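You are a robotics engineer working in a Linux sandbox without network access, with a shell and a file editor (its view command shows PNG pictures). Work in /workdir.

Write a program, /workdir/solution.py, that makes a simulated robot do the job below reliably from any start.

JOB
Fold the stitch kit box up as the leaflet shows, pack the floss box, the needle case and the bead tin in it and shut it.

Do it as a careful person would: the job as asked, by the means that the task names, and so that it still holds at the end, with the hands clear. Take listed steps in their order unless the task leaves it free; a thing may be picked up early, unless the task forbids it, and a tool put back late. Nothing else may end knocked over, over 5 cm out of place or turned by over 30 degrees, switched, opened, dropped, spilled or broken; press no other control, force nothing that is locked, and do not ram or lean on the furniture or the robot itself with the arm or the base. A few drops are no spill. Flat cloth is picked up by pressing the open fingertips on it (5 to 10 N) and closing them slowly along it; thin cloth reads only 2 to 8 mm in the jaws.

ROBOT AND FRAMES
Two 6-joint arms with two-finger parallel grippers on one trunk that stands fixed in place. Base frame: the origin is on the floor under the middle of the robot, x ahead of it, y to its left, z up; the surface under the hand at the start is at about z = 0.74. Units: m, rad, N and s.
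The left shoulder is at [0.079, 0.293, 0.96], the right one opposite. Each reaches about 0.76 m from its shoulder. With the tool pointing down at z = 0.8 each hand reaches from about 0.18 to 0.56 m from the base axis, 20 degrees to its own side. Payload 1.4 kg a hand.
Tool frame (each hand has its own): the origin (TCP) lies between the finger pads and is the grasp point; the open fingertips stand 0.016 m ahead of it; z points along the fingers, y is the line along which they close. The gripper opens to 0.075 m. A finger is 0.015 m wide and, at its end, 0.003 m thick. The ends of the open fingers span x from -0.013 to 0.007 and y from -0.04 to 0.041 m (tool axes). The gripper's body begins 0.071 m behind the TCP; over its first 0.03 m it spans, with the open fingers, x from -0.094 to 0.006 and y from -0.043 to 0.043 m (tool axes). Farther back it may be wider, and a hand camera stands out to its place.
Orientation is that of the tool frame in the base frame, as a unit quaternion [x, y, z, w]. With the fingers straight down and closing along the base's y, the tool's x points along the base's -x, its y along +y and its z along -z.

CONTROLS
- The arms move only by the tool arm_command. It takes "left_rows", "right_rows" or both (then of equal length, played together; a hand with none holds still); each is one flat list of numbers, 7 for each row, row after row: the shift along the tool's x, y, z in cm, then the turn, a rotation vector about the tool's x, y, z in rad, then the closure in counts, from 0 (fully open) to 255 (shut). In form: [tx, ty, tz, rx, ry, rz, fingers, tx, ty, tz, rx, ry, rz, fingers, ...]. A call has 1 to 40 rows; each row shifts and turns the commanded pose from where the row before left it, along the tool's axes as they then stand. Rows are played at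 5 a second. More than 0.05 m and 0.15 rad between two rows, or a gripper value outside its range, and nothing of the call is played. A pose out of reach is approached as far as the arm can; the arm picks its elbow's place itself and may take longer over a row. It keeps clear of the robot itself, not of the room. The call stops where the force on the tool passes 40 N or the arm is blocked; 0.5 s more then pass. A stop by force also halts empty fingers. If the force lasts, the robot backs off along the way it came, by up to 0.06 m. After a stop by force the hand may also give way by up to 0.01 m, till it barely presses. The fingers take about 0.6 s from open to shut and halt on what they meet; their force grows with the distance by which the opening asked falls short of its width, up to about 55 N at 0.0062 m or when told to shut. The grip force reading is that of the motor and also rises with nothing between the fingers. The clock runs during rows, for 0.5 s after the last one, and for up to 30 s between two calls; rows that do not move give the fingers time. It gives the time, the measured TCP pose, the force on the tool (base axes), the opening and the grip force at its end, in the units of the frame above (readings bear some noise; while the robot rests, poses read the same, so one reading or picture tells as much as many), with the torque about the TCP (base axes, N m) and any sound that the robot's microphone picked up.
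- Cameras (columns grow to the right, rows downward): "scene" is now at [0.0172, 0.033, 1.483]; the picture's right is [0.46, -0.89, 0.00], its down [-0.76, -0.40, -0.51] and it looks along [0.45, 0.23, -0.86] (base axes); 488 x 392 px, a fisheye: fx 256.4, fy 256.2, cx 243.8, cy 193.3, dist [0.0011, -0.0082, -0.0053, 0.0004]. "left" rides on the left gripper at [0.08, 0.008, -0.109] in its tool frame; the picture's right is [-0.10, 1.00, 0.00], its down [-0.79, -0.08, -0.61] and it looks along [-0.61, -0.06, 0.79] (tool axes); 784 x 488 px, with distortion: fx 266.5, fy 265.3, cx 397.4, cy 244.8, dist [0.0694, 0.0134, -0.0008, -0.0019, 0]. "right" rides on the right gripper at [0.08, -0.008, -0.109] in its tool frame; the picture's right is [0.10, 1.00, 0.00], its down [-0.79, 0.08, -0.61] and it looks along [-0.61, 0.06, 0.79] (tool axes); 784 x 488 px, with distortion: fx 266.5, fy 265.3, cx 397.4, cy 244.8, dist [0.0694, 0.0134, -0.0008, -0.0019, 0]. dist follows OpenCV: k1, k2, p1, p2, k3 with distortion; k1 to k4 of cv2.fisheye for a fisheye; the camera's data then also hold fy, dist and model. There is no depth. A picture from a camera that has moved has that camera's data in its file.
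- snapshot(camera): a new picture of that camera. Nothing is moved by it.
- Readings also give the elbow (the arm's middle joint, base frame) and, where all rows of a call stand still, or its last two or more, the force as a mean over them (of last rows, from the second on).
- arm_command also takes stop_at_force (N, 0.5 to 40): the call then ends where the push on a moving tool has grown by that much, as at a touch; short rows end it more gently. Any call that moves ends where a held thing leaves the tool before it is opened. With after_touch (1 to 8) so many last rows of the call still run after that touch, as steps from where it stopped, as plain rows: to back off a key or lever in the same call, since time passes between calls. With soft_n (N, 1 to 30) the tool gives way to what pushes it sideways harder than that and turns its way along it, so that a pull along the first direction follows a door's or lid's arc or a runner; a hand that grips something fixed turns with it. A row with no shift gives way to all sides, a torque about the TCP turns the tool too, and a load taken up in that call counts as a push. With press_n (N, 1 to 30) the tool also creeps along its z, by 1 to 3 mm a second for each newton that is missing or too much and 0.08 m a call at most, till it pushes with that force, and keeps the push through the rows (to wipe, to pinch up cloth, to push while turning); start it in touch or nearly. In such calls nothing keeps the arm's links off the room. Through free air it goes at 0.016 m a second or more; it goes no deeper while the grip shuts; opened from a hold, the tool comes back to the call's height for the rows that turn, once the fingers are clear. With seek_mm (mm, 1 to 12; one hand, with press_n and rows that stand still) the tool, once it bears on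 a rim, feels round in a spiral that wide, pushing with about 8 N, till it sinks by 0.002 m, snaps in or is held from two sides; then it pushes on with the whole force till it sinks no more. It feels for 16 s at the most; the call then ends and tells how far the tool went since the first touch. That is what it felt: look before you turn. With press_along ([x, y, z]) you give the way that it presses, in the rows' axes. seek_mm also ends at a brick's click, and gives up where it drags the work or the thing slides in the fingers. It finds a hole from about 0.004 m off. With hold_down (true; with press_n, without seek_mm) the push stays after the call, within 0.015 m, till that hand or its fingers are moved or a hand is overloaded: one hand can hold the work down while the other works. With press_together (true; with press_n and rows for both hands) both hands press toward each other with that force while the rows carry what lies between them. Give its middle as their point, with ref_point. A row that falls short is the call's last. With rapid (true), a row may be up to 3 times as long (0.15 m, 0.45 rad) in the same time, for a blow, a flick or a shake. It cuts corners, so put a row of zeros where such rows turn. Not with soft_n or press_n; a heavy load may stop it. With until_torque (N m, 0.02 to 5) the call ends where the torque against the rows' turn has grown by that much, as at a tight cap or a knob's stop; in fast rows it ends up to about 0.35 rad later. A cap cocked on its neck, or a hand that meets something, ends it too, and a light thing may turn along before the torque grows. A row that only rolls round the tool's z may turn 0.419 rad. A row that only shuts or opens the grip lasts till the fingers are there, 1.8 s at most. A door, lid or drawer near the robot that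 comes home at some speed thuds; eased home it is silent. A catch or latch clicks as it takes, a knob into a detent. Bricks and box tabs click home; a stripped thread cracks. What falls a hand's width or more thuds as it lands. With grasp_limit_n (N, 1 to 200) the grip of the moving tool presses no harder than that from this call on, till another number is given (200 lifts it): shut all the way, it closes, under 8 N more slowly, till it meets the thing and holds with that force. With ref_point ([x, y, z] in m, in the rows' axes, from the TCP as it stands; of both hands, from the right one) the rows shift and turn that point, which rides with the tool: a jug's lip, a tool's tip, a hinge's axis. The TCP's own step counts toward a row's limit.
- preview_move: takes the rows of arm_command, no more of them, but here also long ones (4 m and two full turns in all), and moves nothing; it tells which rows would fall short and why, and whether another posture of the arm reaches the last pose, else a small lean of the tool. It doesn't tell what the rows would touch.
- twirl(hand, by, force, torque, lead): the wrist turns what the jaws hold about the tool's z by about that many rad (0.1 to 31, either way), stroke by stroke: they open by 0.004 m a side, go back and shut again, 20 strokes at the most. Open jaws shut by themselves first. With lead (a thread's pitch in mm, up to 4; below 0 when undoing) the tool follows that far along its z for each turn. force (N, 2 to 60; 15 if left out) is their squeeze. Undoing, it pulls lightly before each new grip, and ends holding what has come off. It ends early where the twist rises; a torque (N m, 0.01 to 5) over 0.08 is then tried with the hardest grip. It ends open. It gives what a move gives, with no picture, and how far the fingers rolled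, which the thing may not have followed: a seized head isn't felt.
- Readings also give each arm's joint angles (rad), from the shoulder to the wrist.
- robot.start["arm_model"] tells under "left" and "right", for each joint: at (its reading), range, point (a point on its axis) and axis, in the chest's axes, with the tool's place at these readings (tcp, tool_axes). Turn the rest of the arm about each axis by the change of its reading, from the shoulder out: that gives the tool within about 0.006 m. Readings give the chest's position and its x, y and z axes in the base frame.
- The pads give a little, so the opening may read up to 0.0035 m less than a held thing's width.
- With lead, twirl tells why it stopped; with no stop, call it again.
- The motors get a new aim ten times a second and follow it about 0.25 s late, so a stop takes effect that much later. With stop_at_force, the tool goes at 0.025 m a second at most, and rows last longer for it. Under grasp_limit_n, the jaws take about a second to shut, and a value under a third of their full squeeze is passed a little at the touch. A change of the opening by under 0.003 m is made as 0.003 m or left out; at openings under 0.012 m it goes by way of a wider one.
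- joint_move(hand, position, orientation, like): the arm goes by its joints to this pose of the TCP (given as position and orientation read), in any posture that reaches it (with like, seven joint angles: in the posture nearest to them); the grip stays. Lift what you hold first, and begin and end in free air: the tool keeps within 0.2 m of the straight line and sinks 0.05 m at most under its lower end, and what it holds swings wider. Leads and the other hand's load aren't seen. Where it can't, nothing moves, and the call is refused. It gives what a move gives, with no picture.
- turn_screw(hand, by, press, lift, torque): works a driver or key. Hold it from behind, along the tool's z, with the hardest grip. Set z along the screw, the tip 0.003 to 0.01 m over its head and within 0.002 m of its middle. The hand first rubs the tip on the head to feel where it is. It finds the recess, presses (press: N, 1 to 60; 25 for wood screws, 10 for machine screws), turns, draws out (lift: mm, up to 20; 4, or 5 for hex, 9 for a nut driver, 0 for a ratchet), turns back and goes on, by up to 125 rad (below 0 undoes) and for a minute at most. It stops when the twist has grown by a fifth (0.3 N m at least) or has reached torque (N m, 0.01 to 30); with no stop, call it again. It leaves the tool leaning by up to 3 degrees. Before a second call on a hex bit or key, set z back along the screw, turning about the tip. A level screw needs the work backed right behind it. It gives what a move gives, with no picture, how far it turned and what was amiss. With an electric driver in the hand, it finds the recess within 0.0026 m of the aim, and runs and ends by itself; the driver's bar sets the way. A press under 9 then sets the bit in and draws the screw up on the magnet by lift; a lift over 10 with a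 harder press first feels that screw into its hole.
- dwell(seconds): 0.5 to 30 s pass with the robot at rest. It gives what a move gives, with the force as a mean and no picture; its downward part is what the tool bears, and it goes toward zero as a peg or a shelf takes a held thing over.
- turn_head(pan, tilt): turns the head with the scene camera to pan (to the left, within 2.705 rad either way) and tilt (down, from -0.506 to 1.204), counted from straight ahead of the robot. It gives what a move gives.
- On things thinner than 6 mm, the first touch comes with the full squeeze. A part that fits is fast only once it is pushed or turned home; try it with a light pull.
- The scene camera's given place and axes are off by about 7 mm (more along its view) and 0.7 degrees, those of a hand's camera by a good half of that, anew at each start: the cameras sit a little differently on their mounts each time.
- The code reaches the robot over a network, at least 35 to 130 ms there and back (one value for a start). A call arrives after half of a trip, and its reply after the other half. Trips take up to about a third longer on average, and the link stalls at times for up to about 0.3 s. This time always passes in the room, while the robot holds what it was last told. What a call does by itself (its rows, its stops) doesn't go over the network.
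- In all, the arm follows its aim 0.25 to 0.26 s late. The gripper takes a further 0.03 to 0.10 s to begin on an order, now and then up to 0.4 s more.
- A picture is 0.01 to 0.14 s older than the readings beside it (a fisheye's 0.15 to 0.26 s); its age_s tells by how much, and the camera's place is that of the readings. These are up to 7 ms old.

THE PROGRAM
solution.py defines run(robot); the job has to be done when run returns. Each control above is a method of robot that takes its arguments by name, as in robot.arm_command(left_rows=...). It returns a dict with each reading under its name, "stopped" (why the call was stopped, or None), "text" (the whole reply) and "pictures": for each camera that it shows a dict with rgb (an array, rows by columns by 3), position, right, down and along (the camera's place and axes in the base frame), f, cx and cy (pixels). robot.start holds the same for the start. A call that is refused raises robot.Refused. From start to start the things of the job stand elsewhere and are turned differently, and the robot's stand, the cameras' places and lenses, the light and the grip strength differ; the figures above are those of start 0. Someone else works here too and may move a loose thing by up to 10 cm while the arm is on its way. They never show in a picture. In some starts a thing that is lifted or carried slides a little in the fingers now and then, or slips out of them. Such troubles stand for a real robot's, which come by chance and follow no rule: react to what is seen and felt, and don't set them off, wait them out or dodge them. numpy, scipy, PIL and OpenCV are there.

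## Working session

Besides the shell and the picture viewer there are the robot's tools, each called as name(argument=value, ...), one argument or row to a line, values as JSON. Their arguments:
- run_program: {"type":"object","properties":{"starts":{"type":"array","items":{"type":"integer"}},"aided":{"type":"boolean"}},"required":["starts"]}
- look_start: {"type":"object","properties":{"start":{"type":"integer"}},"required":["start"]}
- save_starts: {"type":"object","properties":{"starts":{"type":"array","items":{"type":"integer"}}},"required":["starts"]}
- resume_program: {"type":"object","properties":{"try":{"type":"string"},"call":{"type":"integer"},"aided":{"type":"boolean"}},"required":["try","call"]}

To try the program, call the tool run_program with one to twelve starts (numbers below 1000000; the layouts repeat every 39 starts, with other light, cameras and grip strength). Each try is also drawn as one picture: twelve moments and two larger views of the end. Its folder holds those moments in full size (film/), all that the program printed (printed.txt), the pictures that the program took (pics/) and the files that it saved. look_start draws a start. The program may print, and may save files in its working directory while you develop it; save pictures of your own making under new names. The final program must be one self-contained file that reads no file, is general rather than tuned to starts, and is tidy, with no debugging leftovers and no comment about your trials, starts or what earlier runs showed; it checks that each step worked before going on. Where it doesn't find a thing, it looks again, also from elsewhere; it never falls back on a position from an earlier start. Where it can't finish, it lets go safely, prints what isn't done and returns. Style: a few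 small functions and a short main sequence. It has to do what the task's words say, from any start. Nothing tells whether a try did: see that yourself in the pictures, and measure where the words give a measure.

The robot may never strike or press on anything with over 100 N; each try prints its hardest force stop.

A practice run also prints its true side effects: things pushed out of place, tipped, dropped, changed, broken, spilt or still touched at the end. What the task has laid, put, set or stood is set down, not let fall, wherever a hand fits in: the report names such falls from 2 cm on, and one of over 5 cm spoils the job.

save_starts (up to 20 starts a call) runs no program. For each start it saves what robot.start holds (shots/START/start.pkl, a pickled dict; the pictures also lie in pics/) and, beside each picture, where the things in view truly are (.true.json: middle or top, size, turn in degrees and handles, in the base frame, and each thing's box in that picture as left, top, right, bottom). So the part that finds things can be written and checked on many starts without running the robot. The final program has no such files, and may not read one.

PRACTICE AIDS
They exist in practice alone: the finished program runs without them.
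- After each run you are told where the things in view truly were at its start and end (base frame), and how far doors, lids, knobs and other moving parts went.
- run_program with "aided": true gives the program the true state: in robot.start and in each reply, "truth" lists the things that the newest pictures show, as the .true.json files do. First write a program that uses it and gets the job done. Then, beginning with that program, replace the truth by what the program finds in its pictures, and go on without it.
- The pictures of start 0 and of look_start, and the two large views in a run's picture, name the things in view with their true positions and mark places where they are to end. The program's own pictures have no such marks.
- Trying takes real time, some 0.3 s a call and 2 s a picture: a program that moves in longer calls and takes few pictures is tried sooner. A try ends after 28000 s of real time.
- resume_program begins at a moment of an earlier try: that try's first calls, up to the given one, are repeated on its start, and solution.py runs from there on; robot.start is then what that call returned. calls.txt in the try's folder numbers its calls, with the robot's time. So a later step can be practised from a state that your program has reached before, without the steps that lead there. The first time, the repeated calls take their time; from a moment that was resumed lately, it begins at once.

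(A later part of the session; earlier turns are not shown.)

```bash
cd /workdir; ls; ls my src; wc -l src/*; cat src/a_geom.py src/b_vis.py
```

```text
my
pics
runs
shots
solution.py
src
start0
my:
a.png
b.png
cam.py
e1.py
e2.py
fits.py
geo.py
kin.py
lay.py
lib0.py
lib1.py
load.py
mk.sh
rect.npy
scenes.png
sheet.py
t1.py
t2.py
t3.py
t4.py
t5.py
t6.py
t7.py
t8.py
t9.py
tab.py

src:
a_geom.py
b_vis.py
c_arm.py
d_job.py
dbg.py
harness.py
   96 src/a_geom.py
  210 src/b_vis.py
  163 src/c_arm.py
  187 src/d_job.py
   67 src/dbg.py
   27 src/harness.py
  750 total
import cv2
import numpy as np
from scipy.spatial.transform import Rotation

# Lengths are in mm and angles in degrees; heights count from the table top.
TABLE_Z = 740.0
X, Y, Z = np.eye(3)


def unit(v):
    return np.asarray(v, float) / np.linalg.norm(v)


def rot(axis, deg):
    return Rotation.from_rotvec(unit(axis) * np.radians(deg)).as_matrix()


def frame(R=np.eye(3), p=(0, 0, 0)):
    T = np.eye(4)
    T[:3, :3], T[:3, 3] = R, p
    return T


def about(R, point):
    """The rigid motion that turns by R round a point."""
    return frame(R, point - R @ point)


def apply(T, points):
    return np.asarray(points, float) @ T[:3, :3].T + T[:3, 3]


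def flat_frame(x, y, yaw):
    return frame(rot(Z, yaw), (x, y, 0))


def wrap(deg):
    return (deg + 180) % 360 - 180


# ---------------------------------------------------------------- the blank
# Box axes: u along the front wall, v from the front wall to the lid, z up.
CARD = 2.8


def mirrored(half):
    return half + [(-u, v) for u, v in half[::-1]]


def make_panels():
    """name: (parent, a point of its crease, direction away from the crease, outline)"""
    panels = {
        'base': (None, None, None, mirrored([(86.5, -71.6), (86.5, 71.6)])),
        'front': ('base', (0, -71.6), (0, -1), mirrored([(87.8, -119.6), (87.8, -71.6)])),
        'top': ('front', (0, -119.6), (0, -1), mirrored([(84.5, -126.5), (84.5, -119.6)])),
        'inner': ('top', (0, -126.5), (0, -1), mirrored([(81, -170.9), (84.2, -126.5)])),
        'back': ('base', (0, 71.6), (0, 1), mirrored([(86.7, 71.6), (86.7, 119.6)])),
        'lid': ('back', (0, 119.6), (0, 1), mirrored([(83.2, 119.6), (83.2, 252.5)])),
        'flap': ('lid', (0, 252.5), (0, 1), mirrored([(77, 252.5), (77, 272), (73, 285), (65, 292.5)])),
    }
    halves = {
        'side': ('base', (86.5, 0), (1, 0), [(86.5, -68.2), (134.4, -68.2), (134.4, 68.2), (86.5, 68.2)]),
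        'front ear': ('side', (0, -68.2), (0, -1), [(90.7, -68.2), (90.7, -126.6), (122.1, -126.6), (132.4, -106.7), (132.6, -68.2)]),
        'back ear': ('side', (0, 68.2), (0, 1), [(90.2, 68.2), (132.6, 68.2), (132.6, 101.7), (122.5, 122.4), (90.2, 122.4)]),
        'wing': ('lid', (82, 0), (1, 0), [(83.2, 125.2), (93, 127.4), (101.4, 133.6), (113.4, 150.3), (122.1, 167.7), (122.1, 229.2), (83.2, 244.2)]),
        'tab': ('inner', None, None, [(31, -174.4), (64, -174.4), (64, -170.9), (31, -170.9)]),
    }
    for s in (-1, 1):
        for name, (parent, point, out, outline) in halves.items():
            panels[name, s] = ((parent, s) if parent in halves else parent,
                               point and (s * point[0], point[1]), out and (s * out[0], out[1]),
                               [(s * u, v) for u, v in outline[::s]])
    return panels


PANELS = make_panels()
CREASES = [name for name, panel in PANELS.items() if panel[1]]
SLOTS = [[(s * 30, -67.6), (s * 66.5, -67.6), (s * 66.5, -62.9), (s * 30, -62.9)][::-s] for s in (-1, 1)]


def crease(name):
    """A point and the axis of a panel's crease in the flat blank, and the way out from it."""
    _, point, out, _ = PANELS[name]
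    out = np.array([*out, 0.0])
    return np.array([*point, CARD / 2]), np.cross(out, Z), out


def panel_frames(root, folds):
    """For each panel, the motion that takes it from the flat blank to its place."""
    frames = {}
    for name, (parent, point, _, _) in PANELS.items():
        frames[name] = frames[parent] if parent else root
        if point:
            point, axis, _ = crease(name)
            frames[name] = frames[name] @ about(rot(axis, folds[name]), point)
    return frames


# ---------------------------------------------------------------- pictures
class View:
    """A picture, undistorted and white-balanced, with its camera's place."""

    def __init__(self, picture, pivot=None):
        rgb = picture['rgb']
        h, w = rgb.shape[:2]
        K = np.array([[picture['f'], 0, picture['cx']], [0, picture['fy'], picture['cy']], [0, 0, 1.0]])
        fisheye = picture['model'] == 'fisheye'
        self.f = picture['f'] * (1.5 if fisheye else 1)
        self.size = (2 * w, 2 * h) if fisheye else (w, h)
        self.centre = np.array(self.size) / 2
        pinhole = np.array([[self.f, 0, self.centre[0]], [0, self.f, self.centre[1]], [0, 0, 1]])
        undistort = cv2.fisheye.initUndistortRectifyMap if fisheye else cv2.initUndistortRectifyMap
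        maps = undistort(K, np.array(picture['dist'], float), np.eye(3), pinhole, self.size, cv2.CV_32FC1)
        rgb = cv2.remap(cv2.GaussianBlur(rgb.astype(np.float32), (0, 0), 0.6), *maps, cv2.INTER_LINEAR)
        sample = rgb[::4, ::4].reshape(-1, 3)
        total = sample.sum(1)
        grey = (np.ptp(sample, axis=1) < 0.07 * total) & (total > 30)
        white = np.median(sample[grey & (total >= np.percentile(total[grey], 75))], 0)
        self.rgb = rgb / white.astype(np.float32)
        r, g, b = cv2.split(self.rgb)
        self.light = (r + g + b) / 3
        brown = np.minimum(r - b, 2.6 * np.minimum(g - b, r - g + 0.02)) / (self.light + 0.03)
        self.card = np.clip((brown - 0.16) / 0.12, -1, 1)
        self.card[self.card < 0] *= np.clip((self.light[self.card < 0] - 0.27) / 0.15, 0, 1)
        axes = np.column_stack([picture[k] for k in ('right', 'down', 'along')])
        self.read = frame(Rotation.from_matrix(axes).as_matrix(), np.array(picture['position']) * 1000 - TABLE_Z * Z)
        self.pivot = self.read[:3, 3] if pivot is None else pivot
        self.spread = np.array([7, 7, 9, 0.7, 0.7, 0.7] if fisheye else [8, 8, 8, 4, 4, 4])
        self.prior = np.zeros(6)
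        self.error = np.zeros(6)

    def correction(self):
        """The motion from where the camera is read to where it truly is."""
        turn = Rotation.from_rotvec(np.radians(self.error[3:])).as_matrix()
        return frame(p=self.error[:3]) @ about(turn, self.pivot)

    def pose(self):
        return self.correction() @ self.read

    def project(self, points):
        q = apply(np.linalg.inv(self.pose()), points)
        return q[:, :2] / np.maximum(q[:, 2:], 1) * self.f + self.centre, q

    def ground(self, pixels, height=0.0):
        """Where the rays through these pixels meet a level plane."""
        T = self.pose()
        rays = np.column_stack([(np.asarray(pixels) - self.centre) / self.f, np.ones(len(pixels))]) @ T[:3, :3].T
        return T[:3, 3] + rays * ((height - T[2, 3]) / np.minimum(rays[:, 2:], -1e-3))

    def inside(self, pixels, margin=2):
        return ((pixels > margin) & (pixels < np.array(self.size) - 1 - margin)).all(-1)


def lookup(image, pixels):
    pixels = np.asarray(pixels, np.float32).reshape(len(pixels), -1, 2)
    return cv2.remap(image, pixels[..., 0], pixels[..., 1], cv2.INTER_LINEAR)


def rim_samples(outline, spacing=5.0):
    """Points along both faces' edges of a panel, and the edges' directions."""
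    points, tangents = [], []
    for a, b in zip(np.array(outline), np.roll(outline, -1, 0)):
        n = max(1, int(np.linalg.norm(b - a) / spacing))
        for z in (0, CARD):
            points += [[*(a + (b - a) * (i + 0.5) / n), z] for i in range(n)]
            tangents += [[*unit(b - a), 0]] * n
    return np.array(points), np.array(tangents)


RIMS = {name: rim_samples(panel[3]) for name, panel in PANELS.items()}
RIMS['base'] = tuple(np.vstack(parts) for parts in zip(RIMS['base'], *[rim_samples(slot, 4) for slot in SLOTS]))
CORNERS = {name: np.array([(*p, z) for p in panel[3] for z in (0, CARD)]) for name, panel in PANELS.items()}


def ancestors(name):
    return [name] + ancestors(PANELS[name][0]) if name else []


def silhouette(view, frames):
    """The pixels that the card would cover."""
    mask = np.zeros(view.size[::-1], np.uint8)
    for name, T in frames.items():
        pixels, q = view.project(apply(T, np.vstack([CORNERS[name], RIMS[name][0]])))
        pixels = pixels[q[:, 2] > 15]
        if len(pixels) > 2:
            cv2.fillConvexPoly(mask, cv2.convexHull((pixels * 16).astype(np.int32)), 1, shift=4)
        if name == 'base':
            for slot in SLOTS:
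                faces = [view.project(apply(T, [(*p, z) for p in slot])) for z in (0, CARD)]
                if min(q[:, 2].min() for _, q in faces) > 15:
                    area, hole = cv2.intersectConvexConvex(*[pixels.astype(np.float32) for pixels, _ in faces])
                    if area > 20:
                        cv2.fillConvexPoly(mask, (hole * 16).astype(np.int32), 0, shift=4)
    return mask.astype(np.float32)


def outline_offsets(view, frames, reach):
    """Seek the card's outline across the model's. Gives, for each point of it: its panel, its
    place, the pixels that it moves per mm, the pixels that it is off and the variance of that."""
    mask = silhouette(view, frames)
    names = np.concatenate([[i] * len(RIMS[name][0]) for i, name in enumerate(frames)])
    points = np.vstack([apply(T, RIMS[name][0]) for name, T in frames.items()])
    tangents = np.vstack([RIMS[name][1] @ T[:3, :3].T for name, T in frames.items()])
    pixels, q = view.project(points)
    along = view.project(points + tangents)[0] - pixels
    normals = along[:, ::-1] * (1, -1) / (np.linalg.norm(along, axis=1, keepdims=True) + 1e-9)
    ahead, behind = (lookup(mask, pixels + s * 1.5 * normals)[:, 0] for s in (1, -1))
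    normals *= np.sign(behind - ahead)[:, None]
    steps = np.arange(-reach, reach) + 0.5
    lines = pixels[:, None] + steps[:, None] * normals[:, None]
    keep = (q[:, 2] > 30) & view.inside(pixels) & (abs(behind - ahead) > 0.7)
    if not keep.any():
        return None
    names, points, q, normals, lines = (a[keep] for a in (names, points, q, normals, lines))
    covered = lookup(mask, lines) > 0.5
    room = np.minimum(*[np.cumprod(half, 1)[:, 2:].sum(1) for half in
                        (covered[:, reach - 1::-1] | (steps[reach:] < 2), ~covered[:, reach:] | (steps[reach:] < 2))]) + 2
    seen = lookup(view.card, lines) * (abs(steps) < room[:, None])
    score = np.cumsum(np.pad(seen, ((0, 0), (1, 0))), 1) * 1.5
    chance = np.exp(score - score.max(1, keepdims=True))
    chance /= chance.sum(1, keepdims=True)
    places = np.arange(-reach, reach + 1)
    offsets = chance @ places
    variance = chance @ places ** 2 - offsets ** 2
    clear = (score.max(1) - np.maximum(score[:, 0], score[:, -1]) > 1.5) & (room > min(reach / 2, 12) - 1)
    slope = np.column_stack([normals, -(normals * q[:, :2]).sum(1) / q[:, 2]]) * view.f / q[:, 2:]
    return tuple(a[clear] for a in (names, points, slope @ view.pose()[:3, :3].T, offsets, variance))


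class Box:
    """What is known of the box: its place on the table and the angle of each fold."""

    def __init__(self, place):
        self.place = np.array(place, float)
        self.folds = dict.fromkeys(CREASES, 0.0)

    def frames(self):
        return panel_frames(flat_frame(*self.place), self.folds)

    def search(self, view, turns=range(0, 360, 5), cell=5):
        """Find the place afresh, by laying the outline over a plan of the table."""
        xs, ys = np.arange(-100, 1000, cell), np.arange(-700, 800, cell)
        plan = lookup(view.card, view.project(np.array([(x, y, 0) for x in xs for y in ys]))[0].reshape(len(xs), -1, 2))
        half, eye, best = 320 // cell, view.pose()[:3, 3], -np.inf
        for yaw in turns:
            shape = np.zeros((2 * half + 1,) * 2, np.uint8)
            for name, T in panel_frames(flat_frame(*self.place[:2], yaw), self.folds).items():
                points = apply(T, CORNERS[name])
                shadow = (eye + (points - eye) * eye[2] / (eye[2] - points[:, 2:]))[:, :2] - self.place[:2]
                cv2.fillConvexPoly(shape, cv2.convexHull(np.round(shadow[:, ::-1] / cell + half).astype(np.int32)), 1)
            pattern = 1.5 * shape - 0.5 * cv2.dilate(shape, np.ones((7, 7)))
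            _, score, _, (j, i) = cv2.minMaxLoc(cv2.matchTemplate(plan, pattern.astype(np.float32), cv2.TM_CCORR))
            if score > best:
                best, place, share = score, (xs[i + half], ys[j + half], wrap(yaw)), score / shape.sum()
        self.place = np.array(place, float)
        return share

    def scan(self, views, name, angles):
        """Set a fold to that of these angles whose outline agrees best with the pictures."""
        def agreement(angle):
            self.folds[name] = angle
            return sum((silhouette(view, self.frames()) * view.card).sum() for view in views)
        self.folds[name] = float(max(angles, key=agreement))

    def fit(self, views, moved=(5, 5, 3), loose=None, reaches=(48, 32, 24, 16, 10, 6, 6, 4, 4)):
        """Fit the place, the folds in `loose` (name: spread) and the cameras' errors to pictures."""
        loose = loose or {}
        spread = np.concatenate([moved, list(loose.values())] + [v.spread for v in views])
        prior = np.concatenate([self.place, [self.folds[n] for n in loose]] + [v.prior for v in views])
        state = np.concatenate([prior[:3 + len(loose)]] + [v.error for v in views])
        for reach in reaches:
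            frames = self.frames()
            rows = [r for r in (self.equations(frames, v, i, len(views), loose, reach) for i, v in enumerate(views)) if r]
            if not rows:
                return 0
            J, offsets, variance = (np.concatenate(part) for part in zip(*rows))
            step = np.zeros(len(state))
            for _ in range(6):
                scale = variance + (reach / 5) ** 2
                weight = 0.1 / scale / (1 + (offsets - J @ step) ** 2 / scale) ** 2
                step = np.linalg.solve(J.T @ (J * weight[:, None]) + np.diag(spread ** -2.0),
                                       J.T @ (weight * offsets) + (prior - state) / spread ** 2)
            state += step
            self.place = state[:3].copy()
            self.folds.update(zip(loose, state[3:]))
            for view, error in zip(views, state[3 + len(loose):].reshape(-1, 6)):
                view.error = error.copy()
        return int((abs(offsets - J @ step) < 2).sum())

    def equations(self, frames, view, index, count, loose, reach):
        found = outline_offsets(view, frames, reach)
        if found is None:
            return None
        names, points, slope, offsets, variance = found

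        def turning(point):
            return np.cross(points - point, slope) * np.pi / 180

        columns = [slope[:, :2], turning(frames['base'][:3, 3])[:, 2]]
        for name in loose:
            point, axis, _ = crease(name)
            carried = np.array([name in ancestors(n) for n in frames])[names]
            columns.append(turning(apply(frames[name], point)) @ (frames[name][:3, :3] @ axis) * carried)
        cameras = np.zeros((len(points), count, 6))
        cameras[:, index] = -np.column_stack([slope, turning(view.pivot + view.error[:3])])
        return np.column_stack(columns + [cameras.reshape(len(points), 6 * count)]), offsets, variance
```

```bash
cd /workdir; cat src/c_arm.py src/d_job.py
```

```text
# ---------------------------------------------------------------- the arms
TIP = frame(p=(0, 0, 16))
JOINTS = [0, 1, 3, 4, 5, 6]
STIFFNESS = np.array([72, 72, 72, 9, 9, 9]) * 1000.0  # of the joints, in N mm / rad


def rotvec(R):
    return Rotation.from_matrix(R).as_rotvec()


def turned(vector):
    return Rotation.from_rotvec(vector).as_matrix()


def pose(tip, along=-Z, closing=Y):
    """A fingertip pose from the way the fingers point and the line on which they close."""
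    z = unit(along)
    y = unit(closing - z * (z @ closing))
    return frame(np.column_stack([np.cross(y, z), y, z]), tip)


def blend(A, B, share):
    return frame(turned(share * rotvec(B[:3, :3] @ A[:3, :3].T)) @ A[:3, :3], A[:3, 3] + share * (B[:3, 3] - A[:3, 3]))


class Hand:
    """One arm. Its poses are those of the point between the fingertips."""

    def __init__(self, name, start):
        self.name = name
        self.side = 1 if name == 'left' else -1
        model = start['arm_model'][name]
        chest = np.array(start['chest position']) * 1000 - TABLE_Z * Z
        self.rest = np.array(model['at'])[JOINTS]
        self.limits = np.array(model['range'])[JOINTS]
        self.pivots = np.array(model['point'])[JOINTS] * 1000 + chest
        self.axes = np.array([unit(model['axis'][j]) for j in JOINTS])
        self.home = frame(Rotation.from_matrix(np.transpose(model['tool_axes'])).as_matrix(), np.array(model['tcp']) * 1000 + chest) @ TIP
        self.error = np.zeros(6)
        self.mount = np.zeros(3)
        self.note(start)
        self.aim = self.read
        self.gap = 75.0

    def note(self, reply):
        n = self.name
        self.read = frame(Rotation.from_quat(reply[n + '_orientation']).as_matrix(), np.array(reply[n + '_position']) * 1000 - TABLE_Z * Z) @ TIP
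        self.joints = np.array(reply[n + '_joint angles'])[JOINTS]
        self.force = np.array(reply[n + '_ft_force'])
        self.width = reply[n + '_grip_width'] * 1000

    def true(self):
        return frame(turned(np.radians(self.error[3:])) @ self.read[:3, :3], self.read[:3, 3] + self.error[:3])

    def tip(self):
        return self.true()[:3, 3]

    def forward(self, joints):
        """The pose at these joint angles, and its Jacobian."""
        T, pivots, axes = np.eye(4), [], []
        for pivot, axis, angle in zip(self.pivots, self.axes, joints - self.rest):
            pivots.append(apply(T, pivot))
            axes.append(T[:3, :3] @ axis)
            T = T @ about(turned(axis * angle), pivot)
        T = T @ self.home
        return T, np.vstack([np.cross(axes, T[:3, 3] - pivots).T, np.transpose(axes)])

    def solve(self, target):
        """Joint angles for a pose, and the mm by which they miss it."""
        joints, weight = np.array([0.5 * -self.side, 0.9, 1.1, 0.6, 1.57, 0]), np.array([1, 1, 1, 200, 200, 200])
        for _ in range(40):
            T, J = self.forward(joints)
            miss = weight * np.r_[target[:3, 3] - T[:3, 3], rotvec(target[:3, :3] @ T[:3, :3].T)]
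            if np.linalg.norm(miss) < 0.1:
                break
            J = J * weight[:, None]
            step = J.T @ np.linalg.solve(J @ J.T + 100 * np.eye(6), miss)
            joints = np.clip(joints + step / max(1, abs(step).max() / 0.4), *self.limits.T)
        return joints, np.linalg.norm(miss)

    def aim_for(self, target, push=None):
        """The command that brings the fingertips to a true pose while they push with a force."""
        target = frame(turned(-np.radians(self.error[3:])) @ target[:3, :3], target[:3, 3] - self.error[:3])
        if push is None:
            return target
        joints = self.solve(target)[0]
        T, J = self.forward(joints)
        return target @ np.linalg.inv(T) @ self.forward(joints + J[:3].T @ push / STIFFNESS)[0]


class Rig:
    """The robot with its two hands and its cameras."""

    def __init__(self, robot):
        self.robot = robot
        self.left, self.right = self.hands = [Hand(name, robot.start) for name in ('left', 'right')]
        self.head_error = None

    def note(self, reply):
        for hand in self.hands:
            hand.note(reply)
        return reply

    def play(self, paths, speed=30, turn=7, wait=0, **options):
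        """Move hands together through lists of (command, gap of the fingers), by at most
        `speed` mm and `turn` degrees a row. Tells whether the moves were made in full."""
        rows = {hand: [] for hand in paths}
        for i in range(max(map(len, paths.values()))):
            legs = {hand: (hand.aim, *path[min(i, len(path) - 1)]) for hand, path in paths.items()}
            count = max(max(np.linalg.norm(b[:3, 3] - a[:3, 3]) / speed, np.degrees(np.linalg.norm(rotvec(a[:3, :3].T @ b[:3, :3]))) / turn)
                        for a, b, _ in legs.values())
            shares = np.linspace(0, 1, max(1, int(np.ceil(count))) + 1)
            for hand, (a, b, gap) in legs.items():
                gap = hand.gap if gap is None else gap
                tcps = [blend(a, b, s) @ np.linalg.inv(TIP) for s in shares]
                for share, before, after in zip(shares[1:], tcps, tcps[1:]):
                    step = np.linalg.inv(before) @ after
                    rows[hand].append([*step[:3, 3] / 10, *rotvec(step[:3, :3]), 255 * (1 - (hand.gap + share * (gap - hand.gap)) / 75)])
                hand.aim, hand.gap = b, gap
        for hand in rows:
            rows[hand] += [[0] * 6 + rows[hand][-1][6:]] * wait
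        for i in range(0, len(rows[hand]), 40):
            reply = self.note(self.robot.arm_command(**{h.name + '_rows': np.ravel(r[i:i + 40]).tolist() for h, r in rows.items()}, **options))
            if reply['stopped'] or 'out of reach' in reply['text']:
                for hand in rows:
                    hand.aim = hand.read
                return False
        return True

    def view(self, hand=None):
        """A new picture from a hand's camera, or from the head's."""
        name = hand.name if hand else 'scene'
        view = View(self.robot.snapshot(camera=name)['pictures'][name], hand and hand.read[:3, 3])
        if hand:
            view.read[:3, 3] += hand.read[:3, :3] @ hand.mount
            view.prior = view.error = hand.error * 0.7
        elif self.head_error is not None:
            view.prior = view.error = self.head_error
            view.spread = view.spread / 20
        return view

    def find_mount(self, hand):
        """Learn how a camera sits on its hand from where it sees the open fingertips."""
        view = self.view(hand)
        view.error = np.zeros(6)
        corners = np.array([(7, -39.3, -1), (7, 39.3, -1)])
        finger = (view.light < 0.36) & (np.ptp(view.rgb, axis=2) < 0.06)
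        rays = []
        for x, y in view.project(apply(hand.read, corners))[0].astype(int):
            labels = cv2.connectedComponents(finger[y - 30:y + 30, x - 30:x + 30].astype(np.uint8))[1]
            if not labels[-1].any():
                return False
            rows, columns = np.nonzero(labels == np.bincount(labels[-1][labels[-1] > 0]).argmax())
            pixel = np.array([columns[rows < rows.min() + 3].mean() + x - 30, rows.min() + y - 30.5])
            rays.append(hand.read[:3, :3].T @ view.read[:3, :3] @ [*(pixel - view.centre) / view.f, 1])
        depths, miss = np.linalg.lstsq(np.column_stack([-rays[0], rays[1]]), corners[1] - corners[0], rcond=None)[:2]
        shift = corners.mean(0) - depths @ rays / 2 - apply(np.linalg.inv(hand.read), view.read[:3, 3])
        if miss[0] > 9 or np.linalg.norm(shift) > 20:
            return False
        hand.mount = hand.mount + shift
        return True


# ---------------------------------------------------------------- working on the box
def leaning(toward, deg):
    """The way fingers point that lean by deg from straight down toward a level direction."""
    return np.sin(np.radians(deg)) * unit(toward) - np.cos(np.radians(deg)) * Z


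def polar(out, deg):
    return np.cos(np.radians(deg)) * out + np.sin(np.radians(deg)) * Z


def raised(T, height):
    return frame(p=height * Z) @ T


class Job:
    def __init__(self, robot):
        self.rig = Rig(robot)
        self.left, self.right = self.rig.hands
        self.box = None

    def go(self, paths, **options):
        """Move hands through lists of (true pose, gap[, force pushed with])."""
        return self.rig.play({hand: [(hand.aim_for(step[0], *step[2:]), step[1]) for step in path] for hand, path in paths.items()}, **options)

    def look(self, *cameras, moved=(8, 8, 4), loose=None, unknown=None):
        views = [self.rig.view(hand) for hand in cameras]
        if unknown:
            self.box.fit(views, moved, loose)
            self.box.scan(views, unknown, range(0, 130, 6))
            loose = {**(loose or {}), unknown: 6}
        support = self.box.fit(views, moved, loose)
        for hand, view in zip(cameras, views):
            if hand:
                hand.error = view.error
            elif self.rig.head_error is None:
                self.rig.head_error = view.error
        seen(self, cameras, views, support, loose)
        return support

    def at(self, u, v, z=0.0):
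        return apply(flat_frame(*self.box.place), (u, v, z))

    def ready(self, hand):
        return pose((330, 260 * hand.side, 150), leaning(-Y * hand.side, 10))

    def touch_pose(self, hand, point):
        """Fingertips on a point, leaning away from the other hand, and outward as far as the reach asks."""
        away = (point - hand.pivots[0]) * (1, 1, 0)
        lean = np.clip((np.linalg.norm(away) - 400) / 4.5, 0, 50)
        return pose(point, leaning(away, lean) - 0.35 * hand.side * Y)

    def drag(self, goal, spots):
        """Slide the box to a place with fingertips pressed on it. spots: hand -> (u, v)"""
        start = self.box.place
        way = np.array([*(goal[:2] - start[:2]), wrap(goal[2] - start[2])])
        places = [start + s * way for s in np.linspace(0, 1, 2 + int(abs(way[2]) / 15))]
        tracks = {hand: [apply(flat_frame(*place), (*spot, CARD)) for place in places] for hand, spot in spots.items()}
        self.go({h: [(raised(self.touch_pose(h, t[0]), 60), 0)] for h, t in tracks.items()}, speed=40)
        self.go({h: [(self.touch_pose(h, t[0]), 0), (self.touch_pose(h, t[0]), 0, -5 * Z)] for h, t in tracks.items()}, speed=15)
        show(self.rig, 'down', *spots)
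        self.go({h: [(self.touch_pose(h, b), 0, -5 * Z + 3.5 * (b - a) / (np.linalg.norm(b - a) + 1)) for a, b in zip(t, t[1:])] for h, t in tracks.items()}, speed=15)
        show(self.rig, 'dragged', *spots)
        self.go({h: [(self.touch_pose(h, t[-1]), 0), (raised(self.touch_pose(h, t[-1]), 60), 0)] for h, t in tracks.items()})
        self.box.place = places[-1]

    def find_box(self):
        view = self.rig.view()
        share = self.box.search(view)
        support = self.box.fit([view], (8, 8, 4), reaches=(16, 10, 6, 4, 4))
        print('search', share); seen(self, [None], [view], support, None)

    def turn_blank(self, goal):
        """Turn the flat blank by two opposite ears, in strokes that keep the hands side by side."""
        for _ in range(6):
            left = wrap(goal[2] - self.box.place[2])
            if abs(left) < 8 and np.linalg.norm(goal[:2] - self.box.place[:2]) < 20:
                return True
            strokes = []
            for spot in ((110, 95), (-110, 95), (110, -95), (-110, -95)):
                bearing = wrap(np.degrees(np.arctan2(spot[1], spot[0])) + self.box.place[2] - 90)
                if abs(bearing) < 60:
                    turn = np.clip(bearing + left, -55, 55) - bearing
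                    strokes.append((abs(left - turn) + 0.1 * abs(bearing + turn / 2), turn, spot))
            _, turn, spot = min(strokes)
            self.drag(np.array([*goal[:2], self.box.place[2] + turn]), {self.left: spot, self.right: -np.array(spot)})
            self.find_box()
        return False

    def hinge(self, name, along=0.0):
        """A point of a panel's crease as it lies, and the level way out from it."""
        point, axis, out = crease(name)
        T = self.box.frames()[PANELS[name][0]]
        return apply(T, point + along * abs(axis)), T[:3, :3] @ out

    def hold(self, hand, u, v):
        """Press the card down at a point; gives the hand's pose."""
        held = pose(self.at(u, v, CARD), leaning(-Y * hand.side, 25) + self.touch_pose(hand, self.at(u, v))[0, 2] * X)
        self.go({hand: [(raised(held, 65), 0)]}, speed=40)
        self.go({hand: [(held, 0), (held, 0, -18 * Z)]}, speed=14)
        return held

    def let_go(self, hand, held):
        self.go({hand: [(held, 0), (raised(held, 70), 0)]})

    def lift_edge(self, hand, holder, held, name, length, along=0.0, push=10.0, lifting=6.5, top=50):
        """Raise a flat panel's edge: push a finger pad against it and carry it up by friction."""
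        gap = 20

        def finger(point):
            T = pose(point, leaning(-out, 12), out * np.sign(out[1]))
            return frame(p=-T[:3, 1] * np.sign(out[1]) * gap / 2) @ T

        for _ in range(5):
            hinge, out = self.hinge(name, along)
            self.go({hand: [(finger(hinge + (length + 14) * out + 30 * Z), gap)], holder: [(held, 0, -18 * Z)]}, speed=40)
            self.look(hand)
            hinge, out = self.hinge(name, along)
            edge = hinge + length * out - CARD / 2 * Z
            self.go({hand: [(finger(edge + 11 * out + 8 * Z), gap), (finger(edge + 10 * out), gap, -3 * Z), (finger(edge), gap, -3 * Z - push * out)],
                     holder: [(held, 0, -18 * Z)] * 2 + [(held, 0, -18 * Z + 0.6 * push * out)]}, speed=9)
            show(self.rig, 'in', hand, holder)
            self.go({hand: [(finger(hinge + length * polar(out, a)), gap, min(lifting, 0.5 * a) * polar(out, a + 90) - push * polar(out, a)) for a in (5, 13, 25, top)]}, speed=3)
            show(self.rig, 'up', hand, holder)
            corner = hand.tip() + gap / 2 * out - hinge
            angle = np.degrees(np.arctan2(corner[2], corner @ out))
            held_on = hand.force @ polar(out, angle) > 0.5 * push
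            self.go({hand: [(finger(hinge + (length + 12) * polar(out, angle)), gap), (finger(edge + 20 * out + 38 * Z), gap)], holder: [(held, 0, -18 * Z)]}, speed=15)
            show(self.rig, f'back {angle:.0f} {held_on}', hand)
            if held_on and angle > 0.6 * top:
                self.box.folds[name] = 0.55 * (angle - 10)
                return True
        return False

    def fold_over(self, hand, name, length, angle, along=0.0, seconds=6):
        radius = length - 13

        def finger(point):
            return pose(point, leaning(-out, 42), out * np.sign(out[1]))

        hinge, out = self.hinge(name, along)
        self.go({hand: [(finger(hinge + (length + 20) * out + 25 * Z), 0)]})
        self.look(hand, loose={name: 10})
        hinge, out = self.hinge(name, along)
        self.go({hand: [(finger(hinge + (length + 14) * out + 2 * Z), 0), (finger(hinge + radius * out + 2 * Z), 0, -1 * Z - 2 * out)] +
                 [(finger(hinge + radius * polar(out, a) - 4 * polar(out, a + 90)), 0, 6.5 * polar(out, a + 90)) for a in (*range(20, angle - 10, 25), angle)]}, speed=8)
        show(self.rig, 'over', hand)
        self.rig.note(self.rig.robot.dwell(seconds=seconds))
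        show(self.rig, 'dwelt', hand)
        self.go({hand: [(finger(hinge + radius * polar(out, 100)), 0), (finger(hinge + 45 * out + 70 * Z), 0)]}, speed=20)
        self.box.folds[name] = 0.57 * angle

    def carry(self, hand, grip, goal):
        """Take the box by an upright wall and slide it to a place. grip: the hand's pose in box axes."""
        self.go({hand: [(raised(flat_frame(*self.box.place) @ grip, 55), 45)]}, speed=40)
        self.look(hand)
        start = self.box.place
        way = np.array([*(goal[:2] - start[:2]), wrap(goal[2] - start[2])])
        track = [flat_frame(*start + s * way) @ grip for s in np.linspace(0, 1, 2 + int(abs(way[2]) / 15))]
        self.go({hand: [(track[0], 45), (track[0], 0)]}, speed=20, wait=3, grasp_limit_n=25)
        show(self.rig, 'gripped', hand)
        self.go({hand: [(T, 0) for T in track[1:]]}, speed=20)
        show(self.rig, 'carried', hand)
        self.go({hand: [(track[-1], 40)] * 2 + [(raised(track[-1], 60), 40)]}, speed=20)
        self.box.place = start + way

    def fold_ear(self, hand, name, angle=135):
        """Swing an ear in round its upright crease with the shut fingers as a peg."""
        def peg(turn, lift=0):
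            T = self.box.frames()[PANELS[name][0]]
            point, axis, out = crease(name)
            root = apply(T, point + name[1] * 108 * X)
            radial, onward = (T[:3, :3] @ polar(out, a) for a in (turn, turn + 90))
            tip = root + 36 * radial - 9 * onward
            away = (root - hand.pivots[0]) * (1, 1, 0)
            lean = np.degrees(np.arcsin(np.clip((np.linalg.norm(away) - 420) / 186, 0, 0.8)))
            return pose(tip + lift * Z, leaning(away, lean) - 0.15 * hand.side * Y, rot(Z, -hand.side * 35 * (root[0] < 330)) @ Y), onward

        self.go({hand: [(peg(-25, 50)[0], 0)]}, speed=40)
        self.look(hand)
        self.go({hand: [(peg(-25, 45)[0], 0), (peg(-25)[0], 0)] + [(peg(a)[0], 0, 2.5 * peg(a)[1]) for a in (*range(10, angle - 10, 25), angle)]}, speed=12)
        show(self.rig, 'ear', hand)
        self.rig.note(self.rig.robot.dwell(seconds=3))
        show(self.rig, 'dwelt', hand)
        self.go({hand: [(peg(100, 5)[0], 0), (peg(65, 15)[0], 0), (peg(60, 50)[0], 0)]}, speed=20)
        self.box.folds[name] = 0.57 * angle
```

```bash
cd /workdir; cat src/dbg.py src/harness.py my/e2.py my/mk.sh my/load.py my/fits.py my/lay.py
```

```text
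TRUE_NAMES = {'front': 'front wall', 'top': 'wall top', 'inner': 'inner wall', 'back': 'back wall', 'lid': 'lid', 'flap': 'lid flap'}
for _s, _n in ((-1, 'left'), (1, 'right')):
    TRUE_NAMES.update({('side', _s): _n + ' side', ('front ear', _s): _n + ' front ear', ('back ear', _s): _n + ' back ear', ('wing', _s): _n + ' lid wing'})
SHORT = {k: ''.join(w[0] for w in v.split()).upper() for k, v in TRUE_NAMES.items()}
SHORT['lid'] = 'LID'; SHORT['flap'] = 'FL'
np.set_printoptions(precision=1, suppress=True, linewidth=200)


def overlay(view, box):
    im = np.clip(view.rgb[:, :, ::-1] * 210, 0, 255).astype(np.uint8).copy()
    for name, T in box.frames().items():
        pts = np.array([(*p, CARD) for p in PANELS[name][3]])
        for a, b in zip(pts, np.roll(pts, -1, 0)):
            px, q = view.project(apply(T, a + (b - a) * np.linspace(0, 1, 12)[:, None]))
            px = px[q[:, 2] > 15]
            if len(px) > 1:
                cv2.polylines(im, [(px * 16).astype(np.int32)], False, (0, 255, 0), 1, cv2.LINE_AA, 4)
    return im


class Spy:
    """Wraps the robot: keeps the truth, prints odd lines."""
    def __init__(self, robot):
        self._r = robot; self.start = robot.start; self.Refused = robot.Refused; self.truth = {}; self.n = 0; self.t = 0; self.note(robot.start)
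    def note(self, r):
        for t in r.get('truth', []): self.truth[t['name']] = t
        self.seen = {t['name'] for t in r.get('truth', [])}; self.t = r.get('time_s', self.t)
    def __getattr__(self, k):
        f = getattr(self._r, k)
        def call(**kw):
            r = f(**kw); self.n += 1; self.note(r); self.last = r
            if k not in ('snapshot', 'preview_move'):
                odd = [l for l in r['text'].split('\n') if not l.startswith(('left_', 'right_', 'time_s', 'chest', 'head', 'left joints', 'right joints', 'truth', 'stops so far'))]
                if odd: print(f'   >>{self.n}', ' | '.join(odd)[:300])
            return r
        return call
    def state(self):
        if 'stitch kit box' not in self.truth: return ''
        b = self.truth['stitch kit box']; o = f"box{np.array(b['centre']) * 1000 - [0, 0, 740]} {b['yaw']:.0f} t{b['tilt']:.0f}"
        for k, n in TRUE_NAMES.items():
            t = self.truth.get('stitch kit box ' + n)
            if t and abs(t['now']) > 0.9: o += f" {SHORT[k]}{t['now']:.0f}" + ('' if t['name'] in self.seen else '?')
        return o
    def box(self):
        b = self.truth['stitch kit box']; B = Box([b['centre'][0] * 1000, b['centre'][1] * 1000, b['yaw']])
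        for k, n in TRUE_NAMES.items(): B.folds[k] = self.truth.get('stitch kit box ' + n, {'now': 0})['now']
        return B


def show(rig, tag, *hands):
    spy = rig.robot; o = f'{spy.n:3d} {tag:9s} t{spy.t:.0f}'
    B = np.linalg.inv(flat_frame(*spy.box().place)) if 'stitch kit box' in spy.truth else np.eye(4)
    for h in hands:
        o += f" {h.name[0]}{apply(B, h.tip())} F{(B[:3, :3] @ -h.force).round().astype(int)}" + (f" w{h.width:.0f}" if h.width > 1 else '')
    print(o, '|', spy.state())


def seen(job, cameras, views, support, loose):
    spy = job.rig.robot; o = f'{spy.n:3d} look n{support} place{job.box.place}'
    for k in loose or {}: o += f' {SHORT[k]}{job.box.folds[k]:.0f}'
    for i, (h, v) in enumerate(zip(cameras, views)):
        o += f" {h.name[0] if h else 'h'}{v.error}"
        im = overlay(v, job.box)
        cv2.imwrite(f'fit{spy.n - len(views) + 1 + i:03d}.jpg', cv2.rotate(im, cv2.ROTATE_180) if h else im[170:620, 128:848])
    print(o, '|', spy.state())


def run(robot):
    import pickle, sys, traceback, os
    out = sys.stdout; sys.stdout = open('log.txt', 'w', buffering=1)
    if RESUME:
        d = pickle.load(open(RESUME, 'rb'))
        j = Job.__new__(Job); j.__dict__.update(d['job']); j.rig = Rig.__new__(Rig); j.rig.__dict__.update(d['rig'])
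        j.rig.robot = Spy(robot); j.rig.robot.n = d['n']; j.rig.robot.truth = {**d['truth'], **j.rig.robot.truth}
        hs = []
        for hd in d['hands']:
            h = Hand.__new__(Hand); h.__dict__.update(hd); hs.append(h)
        j.left, j.right = j.rig.left, j.rig.right = j.rig.hands = hs
        j.box = Box((0, 0, 0)); j.box.__dict__.update(d['box'])
    else:
        j = Job(Spy(robot))
    try:
        for st in STAGES:
            print('=====', st.__name__); ok = st(j); spy = j.rig.robot
            d = dict(job={k: v for k, v in j.__dict__.items() if k not in ('rig', 'left', 'right', 'box')}, rig={k: v for k, v in j.rig.__dict__.items() if k not in ('robot', 'left', 'right', 'hands')},
                     hands=[h.__dict__ for h in j.rig.hands], box=j.box.__dict__, n=spy.n, truth=spy.truth)
            pickle.dump(d, open(st.__name__ + '.pkl', 'wb'))
            print('#####', st.__name__, 'call', spy.n, f't{spy.t:.0f}', ok, spy.state())
            if ok is False: break
    except Exception:
        traceback.print_exc(file=sys.stdout); print('CRASH', file=out)
    sys.stdout = out

def begin(j):
    spy=j.rig.robot; L,R=j.left,j.right
    j.box=Box((400,100,0))
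    j.go({h:[(j.ready(h),75)] for h in (L,R)},speed=45)
    spy.turn_head(pan=0.0,tilt=1.1)
    for h in (L,R): print(j.rig.find_mount(h),h.mount)
    j.find_box(); j.look(None,L,R)
    return j.turn_blank(np.array([378,0,90.]))
def sides(j):
    L,R=j.left,j.right
    for h,o,s in((R,L,-1),(L,R,1)):
        j.go({h:[(pose(j.at(s*150,0,75),leaning(-Y*h.side,12)),0)]},speed=40)
        held=j.hold(o,-s*15,0)
        if not j.lift_edge(h,o,held,('side',s),47.9): return False
        j.fold_over(h,('side',s),47.9,138)
        j.let_go(o,held)
        j.look(None,o,unknown=('side',s))
def to_g(j):
    L,R=j.left,j.right
    j.go({R:[(j.ready(R),0)]},speed=45)
    j.carry(L,pose((90,0,20),leaning(-Y,15),X),np.array([385,60,0.]))
    j.look(None,L,moved=(15,15,10),loose={('side',1):5,('side',-1):5})
def ears(j):
    L,R=j.left,j.right
    j.held=j.hold(L,0,40)
    for s in(-1,1):
        j.fold_ear(R,('front ear',s))
    j.go({R:[(pose(j.at(0,-150,70),leaning(Y,12)),20)]})
    j.look(None,R)
RESUME=None; STAGES=[begin,sides,to_g,ears]
#!/bin/bash
# usage: mk.sh file...  -> solution.py = library + debug + given files
cd /workdir; cat src/[a-d]_*.py src/dbg.py "$@" src/harness.py > solution.py
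import json,glob,pickle,sys,time
for _f in ('a_geom','b_vis','dbg'): exec(open(f'/workdir/src/{_f}.py').read())
sys.path.insert(0,'/workdir/my')
import lay
def pic(f):
    c=json.load(open(f.replace('.png','.json'))); c['rgb']=cv2.imread(f)[:,:,::-1].copy(); return c
def grid(ims,cols=2,w=784):
    ims=[cv2.resize(i,(w,int(w*488/784)),interpolation=cv2.INTER_AREA) for i in ims]
    while len(ims)%cols: ims.append(ims[0]*0)
    cv2.imwrite('/workdir/my/a.png',np.vstack([np.hstack(ims[i:i+cols]) for i in range(0,len(ims),cols)]))
import sys,glob,cv2,numpy as np
# fits.py RUN cols n1 n2 ... (no numbers: all)
d=glob.glob(f'/workdir/runs/{int(sys.argv[1]):03d}_*'+(sys.argv[1].split(':')[1] if ':' in sys.argv[1] else ''))[0] if ':' not in sys.argv[1] else glob.glob(f'/workdir/runs/*{sys.argv[1].split(":")[0]}*start{sys.argv[1].split(":")[1]}')[0]
cols=int(sys.argv[2]); fs=[f'{d}/fit{int(n):03d}.jpg' for n in sys.argv[3:]] or sorted(glob.glob(d+'/fit*.jpg'))[:12]
W={1:784,2:700,3:520,4:400}[cols]; ims=[]
for f in fs:
    im=cv2.resize(cv2.imread(f),(W,W*488//784),interpolation=cv2.INTER_AREA); cv2.putText(im,f[-7:-4],(5,18),0,0.6,(0,255,255),2); ims.append(im)
while len(ims)%cols: ims.append(ims[0]*0)
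cv2.imwrite('/workdir/my/a.png',np.vstack([np.hstack(ims[i:i+cols]) for i in range(0,len(ims),cols)]))
import json,glob,numpy as np,pickle
EDGE=dict(zip(range(39),[190,230,228,226,212,328,266,192,230,194,314,282,224,184,220,274,226,228,234,180,232,188,272,232,276,230,226,318,184,202,226,280,228,226,228,222,272,290,222]))
def truth(s):
    T={}
    for f in glob.glob(f'/workdir/shots/{s}/pics/*.true.json'):
        d=json.load(open(f)); d=d if isinstance(d,list) else d.get('things',d)
        for t in d: T[t['name']]=t
    return T
if __name__=='__main__':
  for s in range(39):
    T=truth(s); b=T['stitch kit box']; c=np.array(b['centre'][:2]); a=np.radians(b['yaw']); R=np.array([[np.cos(a),-np.sin(a)],[np.sin(a),np.cos(a)]])
    o=f"{s:2d} e{EDGE[s]} box{(c*1000).round().astype(int)} {b['yaw']:5.0f} "
    for n in('floss box','needle case','bead tin','leaflet'):
        if n in T:
            p=np.array(T[n]['centre'][:2]); o+=f" {n[:1]}{(p*1000).round().astype(int)}"+(f"uv{((p-c)@R*1000).round().astype(int)}" if n!='leaflet' else f"{T[n].get('yaw',0):.0f}")
    print(o)
```

```bash
cd /workdir; sed -n '/===== to_g/,$p' runs/027_start19/log.txt; ls runs/027_start19 start0/pics; python3 my/fits.py 27 2 058 062 067 073 2>&1 | tail -1
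```

```text
===== to_g
 53 look n106 place[378.9   2.8  90.2] l[-1.4 -5.8  2.3 -2.1 -2.1 -0.3] | box[378.   2.   2.] 90 t0 LS77 RS78
 54 gripped   t99 l[87.9 -0.6 21.6] F[ 0  1 -1] w2 | box[378.   3.   2.] 90 t0 LS77 RS90
 55 carried   t103 l[85.9  0.7 22.1] F[ 9 -5 -1] w2 | box[390.  59.   2.] 1 t0 LS76 RS91
 58 look n441 place[389.8  56.6   0.4] RS79 LS77 h[-0.2  1.2 -6.2  0.1 -0.   0.1] l[-0.1 -5.9  1.6 -2.3 -2.6  0.2] | box[389.  59.   2.] 0 t0 LS76 RS78
##### to_g call 58 t105 None box[389.  59.   2.] 0 t0 LS76 RS78
===== ears
 62 look n235 place[389.8  56.3   1.2] r[-0.8 -0.8 -3.2  0.7 -1.4 -3.1] | box[389.  59.   1.] 0 t0 LS76 RS78
 63 ear       t117 r[-77.8 -50.5  34.7] F[ 7  8 -1] | box[390.  59.   1.] 1 t0 LS117 LFE1 RS78
 64 dwelt     t121 r[-77.7 -50.3  34.9] F[ 2  3 -2] | box[390.  59.   1.] 1 t0 LS117 LFE1 RS78
 67 look n78 place[389.6  55.1   1.9] r[-0.4  0.7  0.3  0.8 -1.1 -3.5] | box[390.  59.   1.] 1 t0 LS77 LFE1 RS78
 68 ear       t129 r[ 86.7 -48.3  48.3] F[-5 -1 -2] | box[390.  59.   1.] 1 t0 IW1 LS77 LFE1 RS100
 69 dwelt     t133 r[ 80.7 -43.1  46.6] F[ 0  1 -2] | box[390.  59.   1.] 1 t0 IW1 LS77 LFE1 RS78
 73 look n467 place[390.4  56.5   1. ] h[-0.2  1.2 -6.2  0.1 -0.   0.1] r[-0.2  1.   0.1  0.4 -0.7 -3.5] | box[390.  59.   1.] 1 t0 IW1 LS77 LFE1 RS78
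##### ears call 73 t136 None box[390.  59.   1.] 1 t0 IW1 LS77 LFE1 RS78
runs/027_start19:
begin.pkl
calls.txt
ears.pkl
film
film.png
fit005.jpg
fit006.jpg
fit007.jpg
fit008.jpg
fit013.jpg
fit018.jpg
fit023.jpg
fit028.jpg
fit033.jpg
fit034.jpg
fit039.jpg
fit044.jpg
fit049.jpg
fit050.jpg
fit053.jpg
fit057.jpg
fit058.jpg
fit062.jpg
fit067.jpg
fit072.jpg
fit073.jpg
log.txt
pics
printed.txt
sides.pkl
solution.py
to_g.pkl

start0/pics:
000_left.json
000_left.png
000_right.json
000_right.png
000_scene.json
000_scene.png
```

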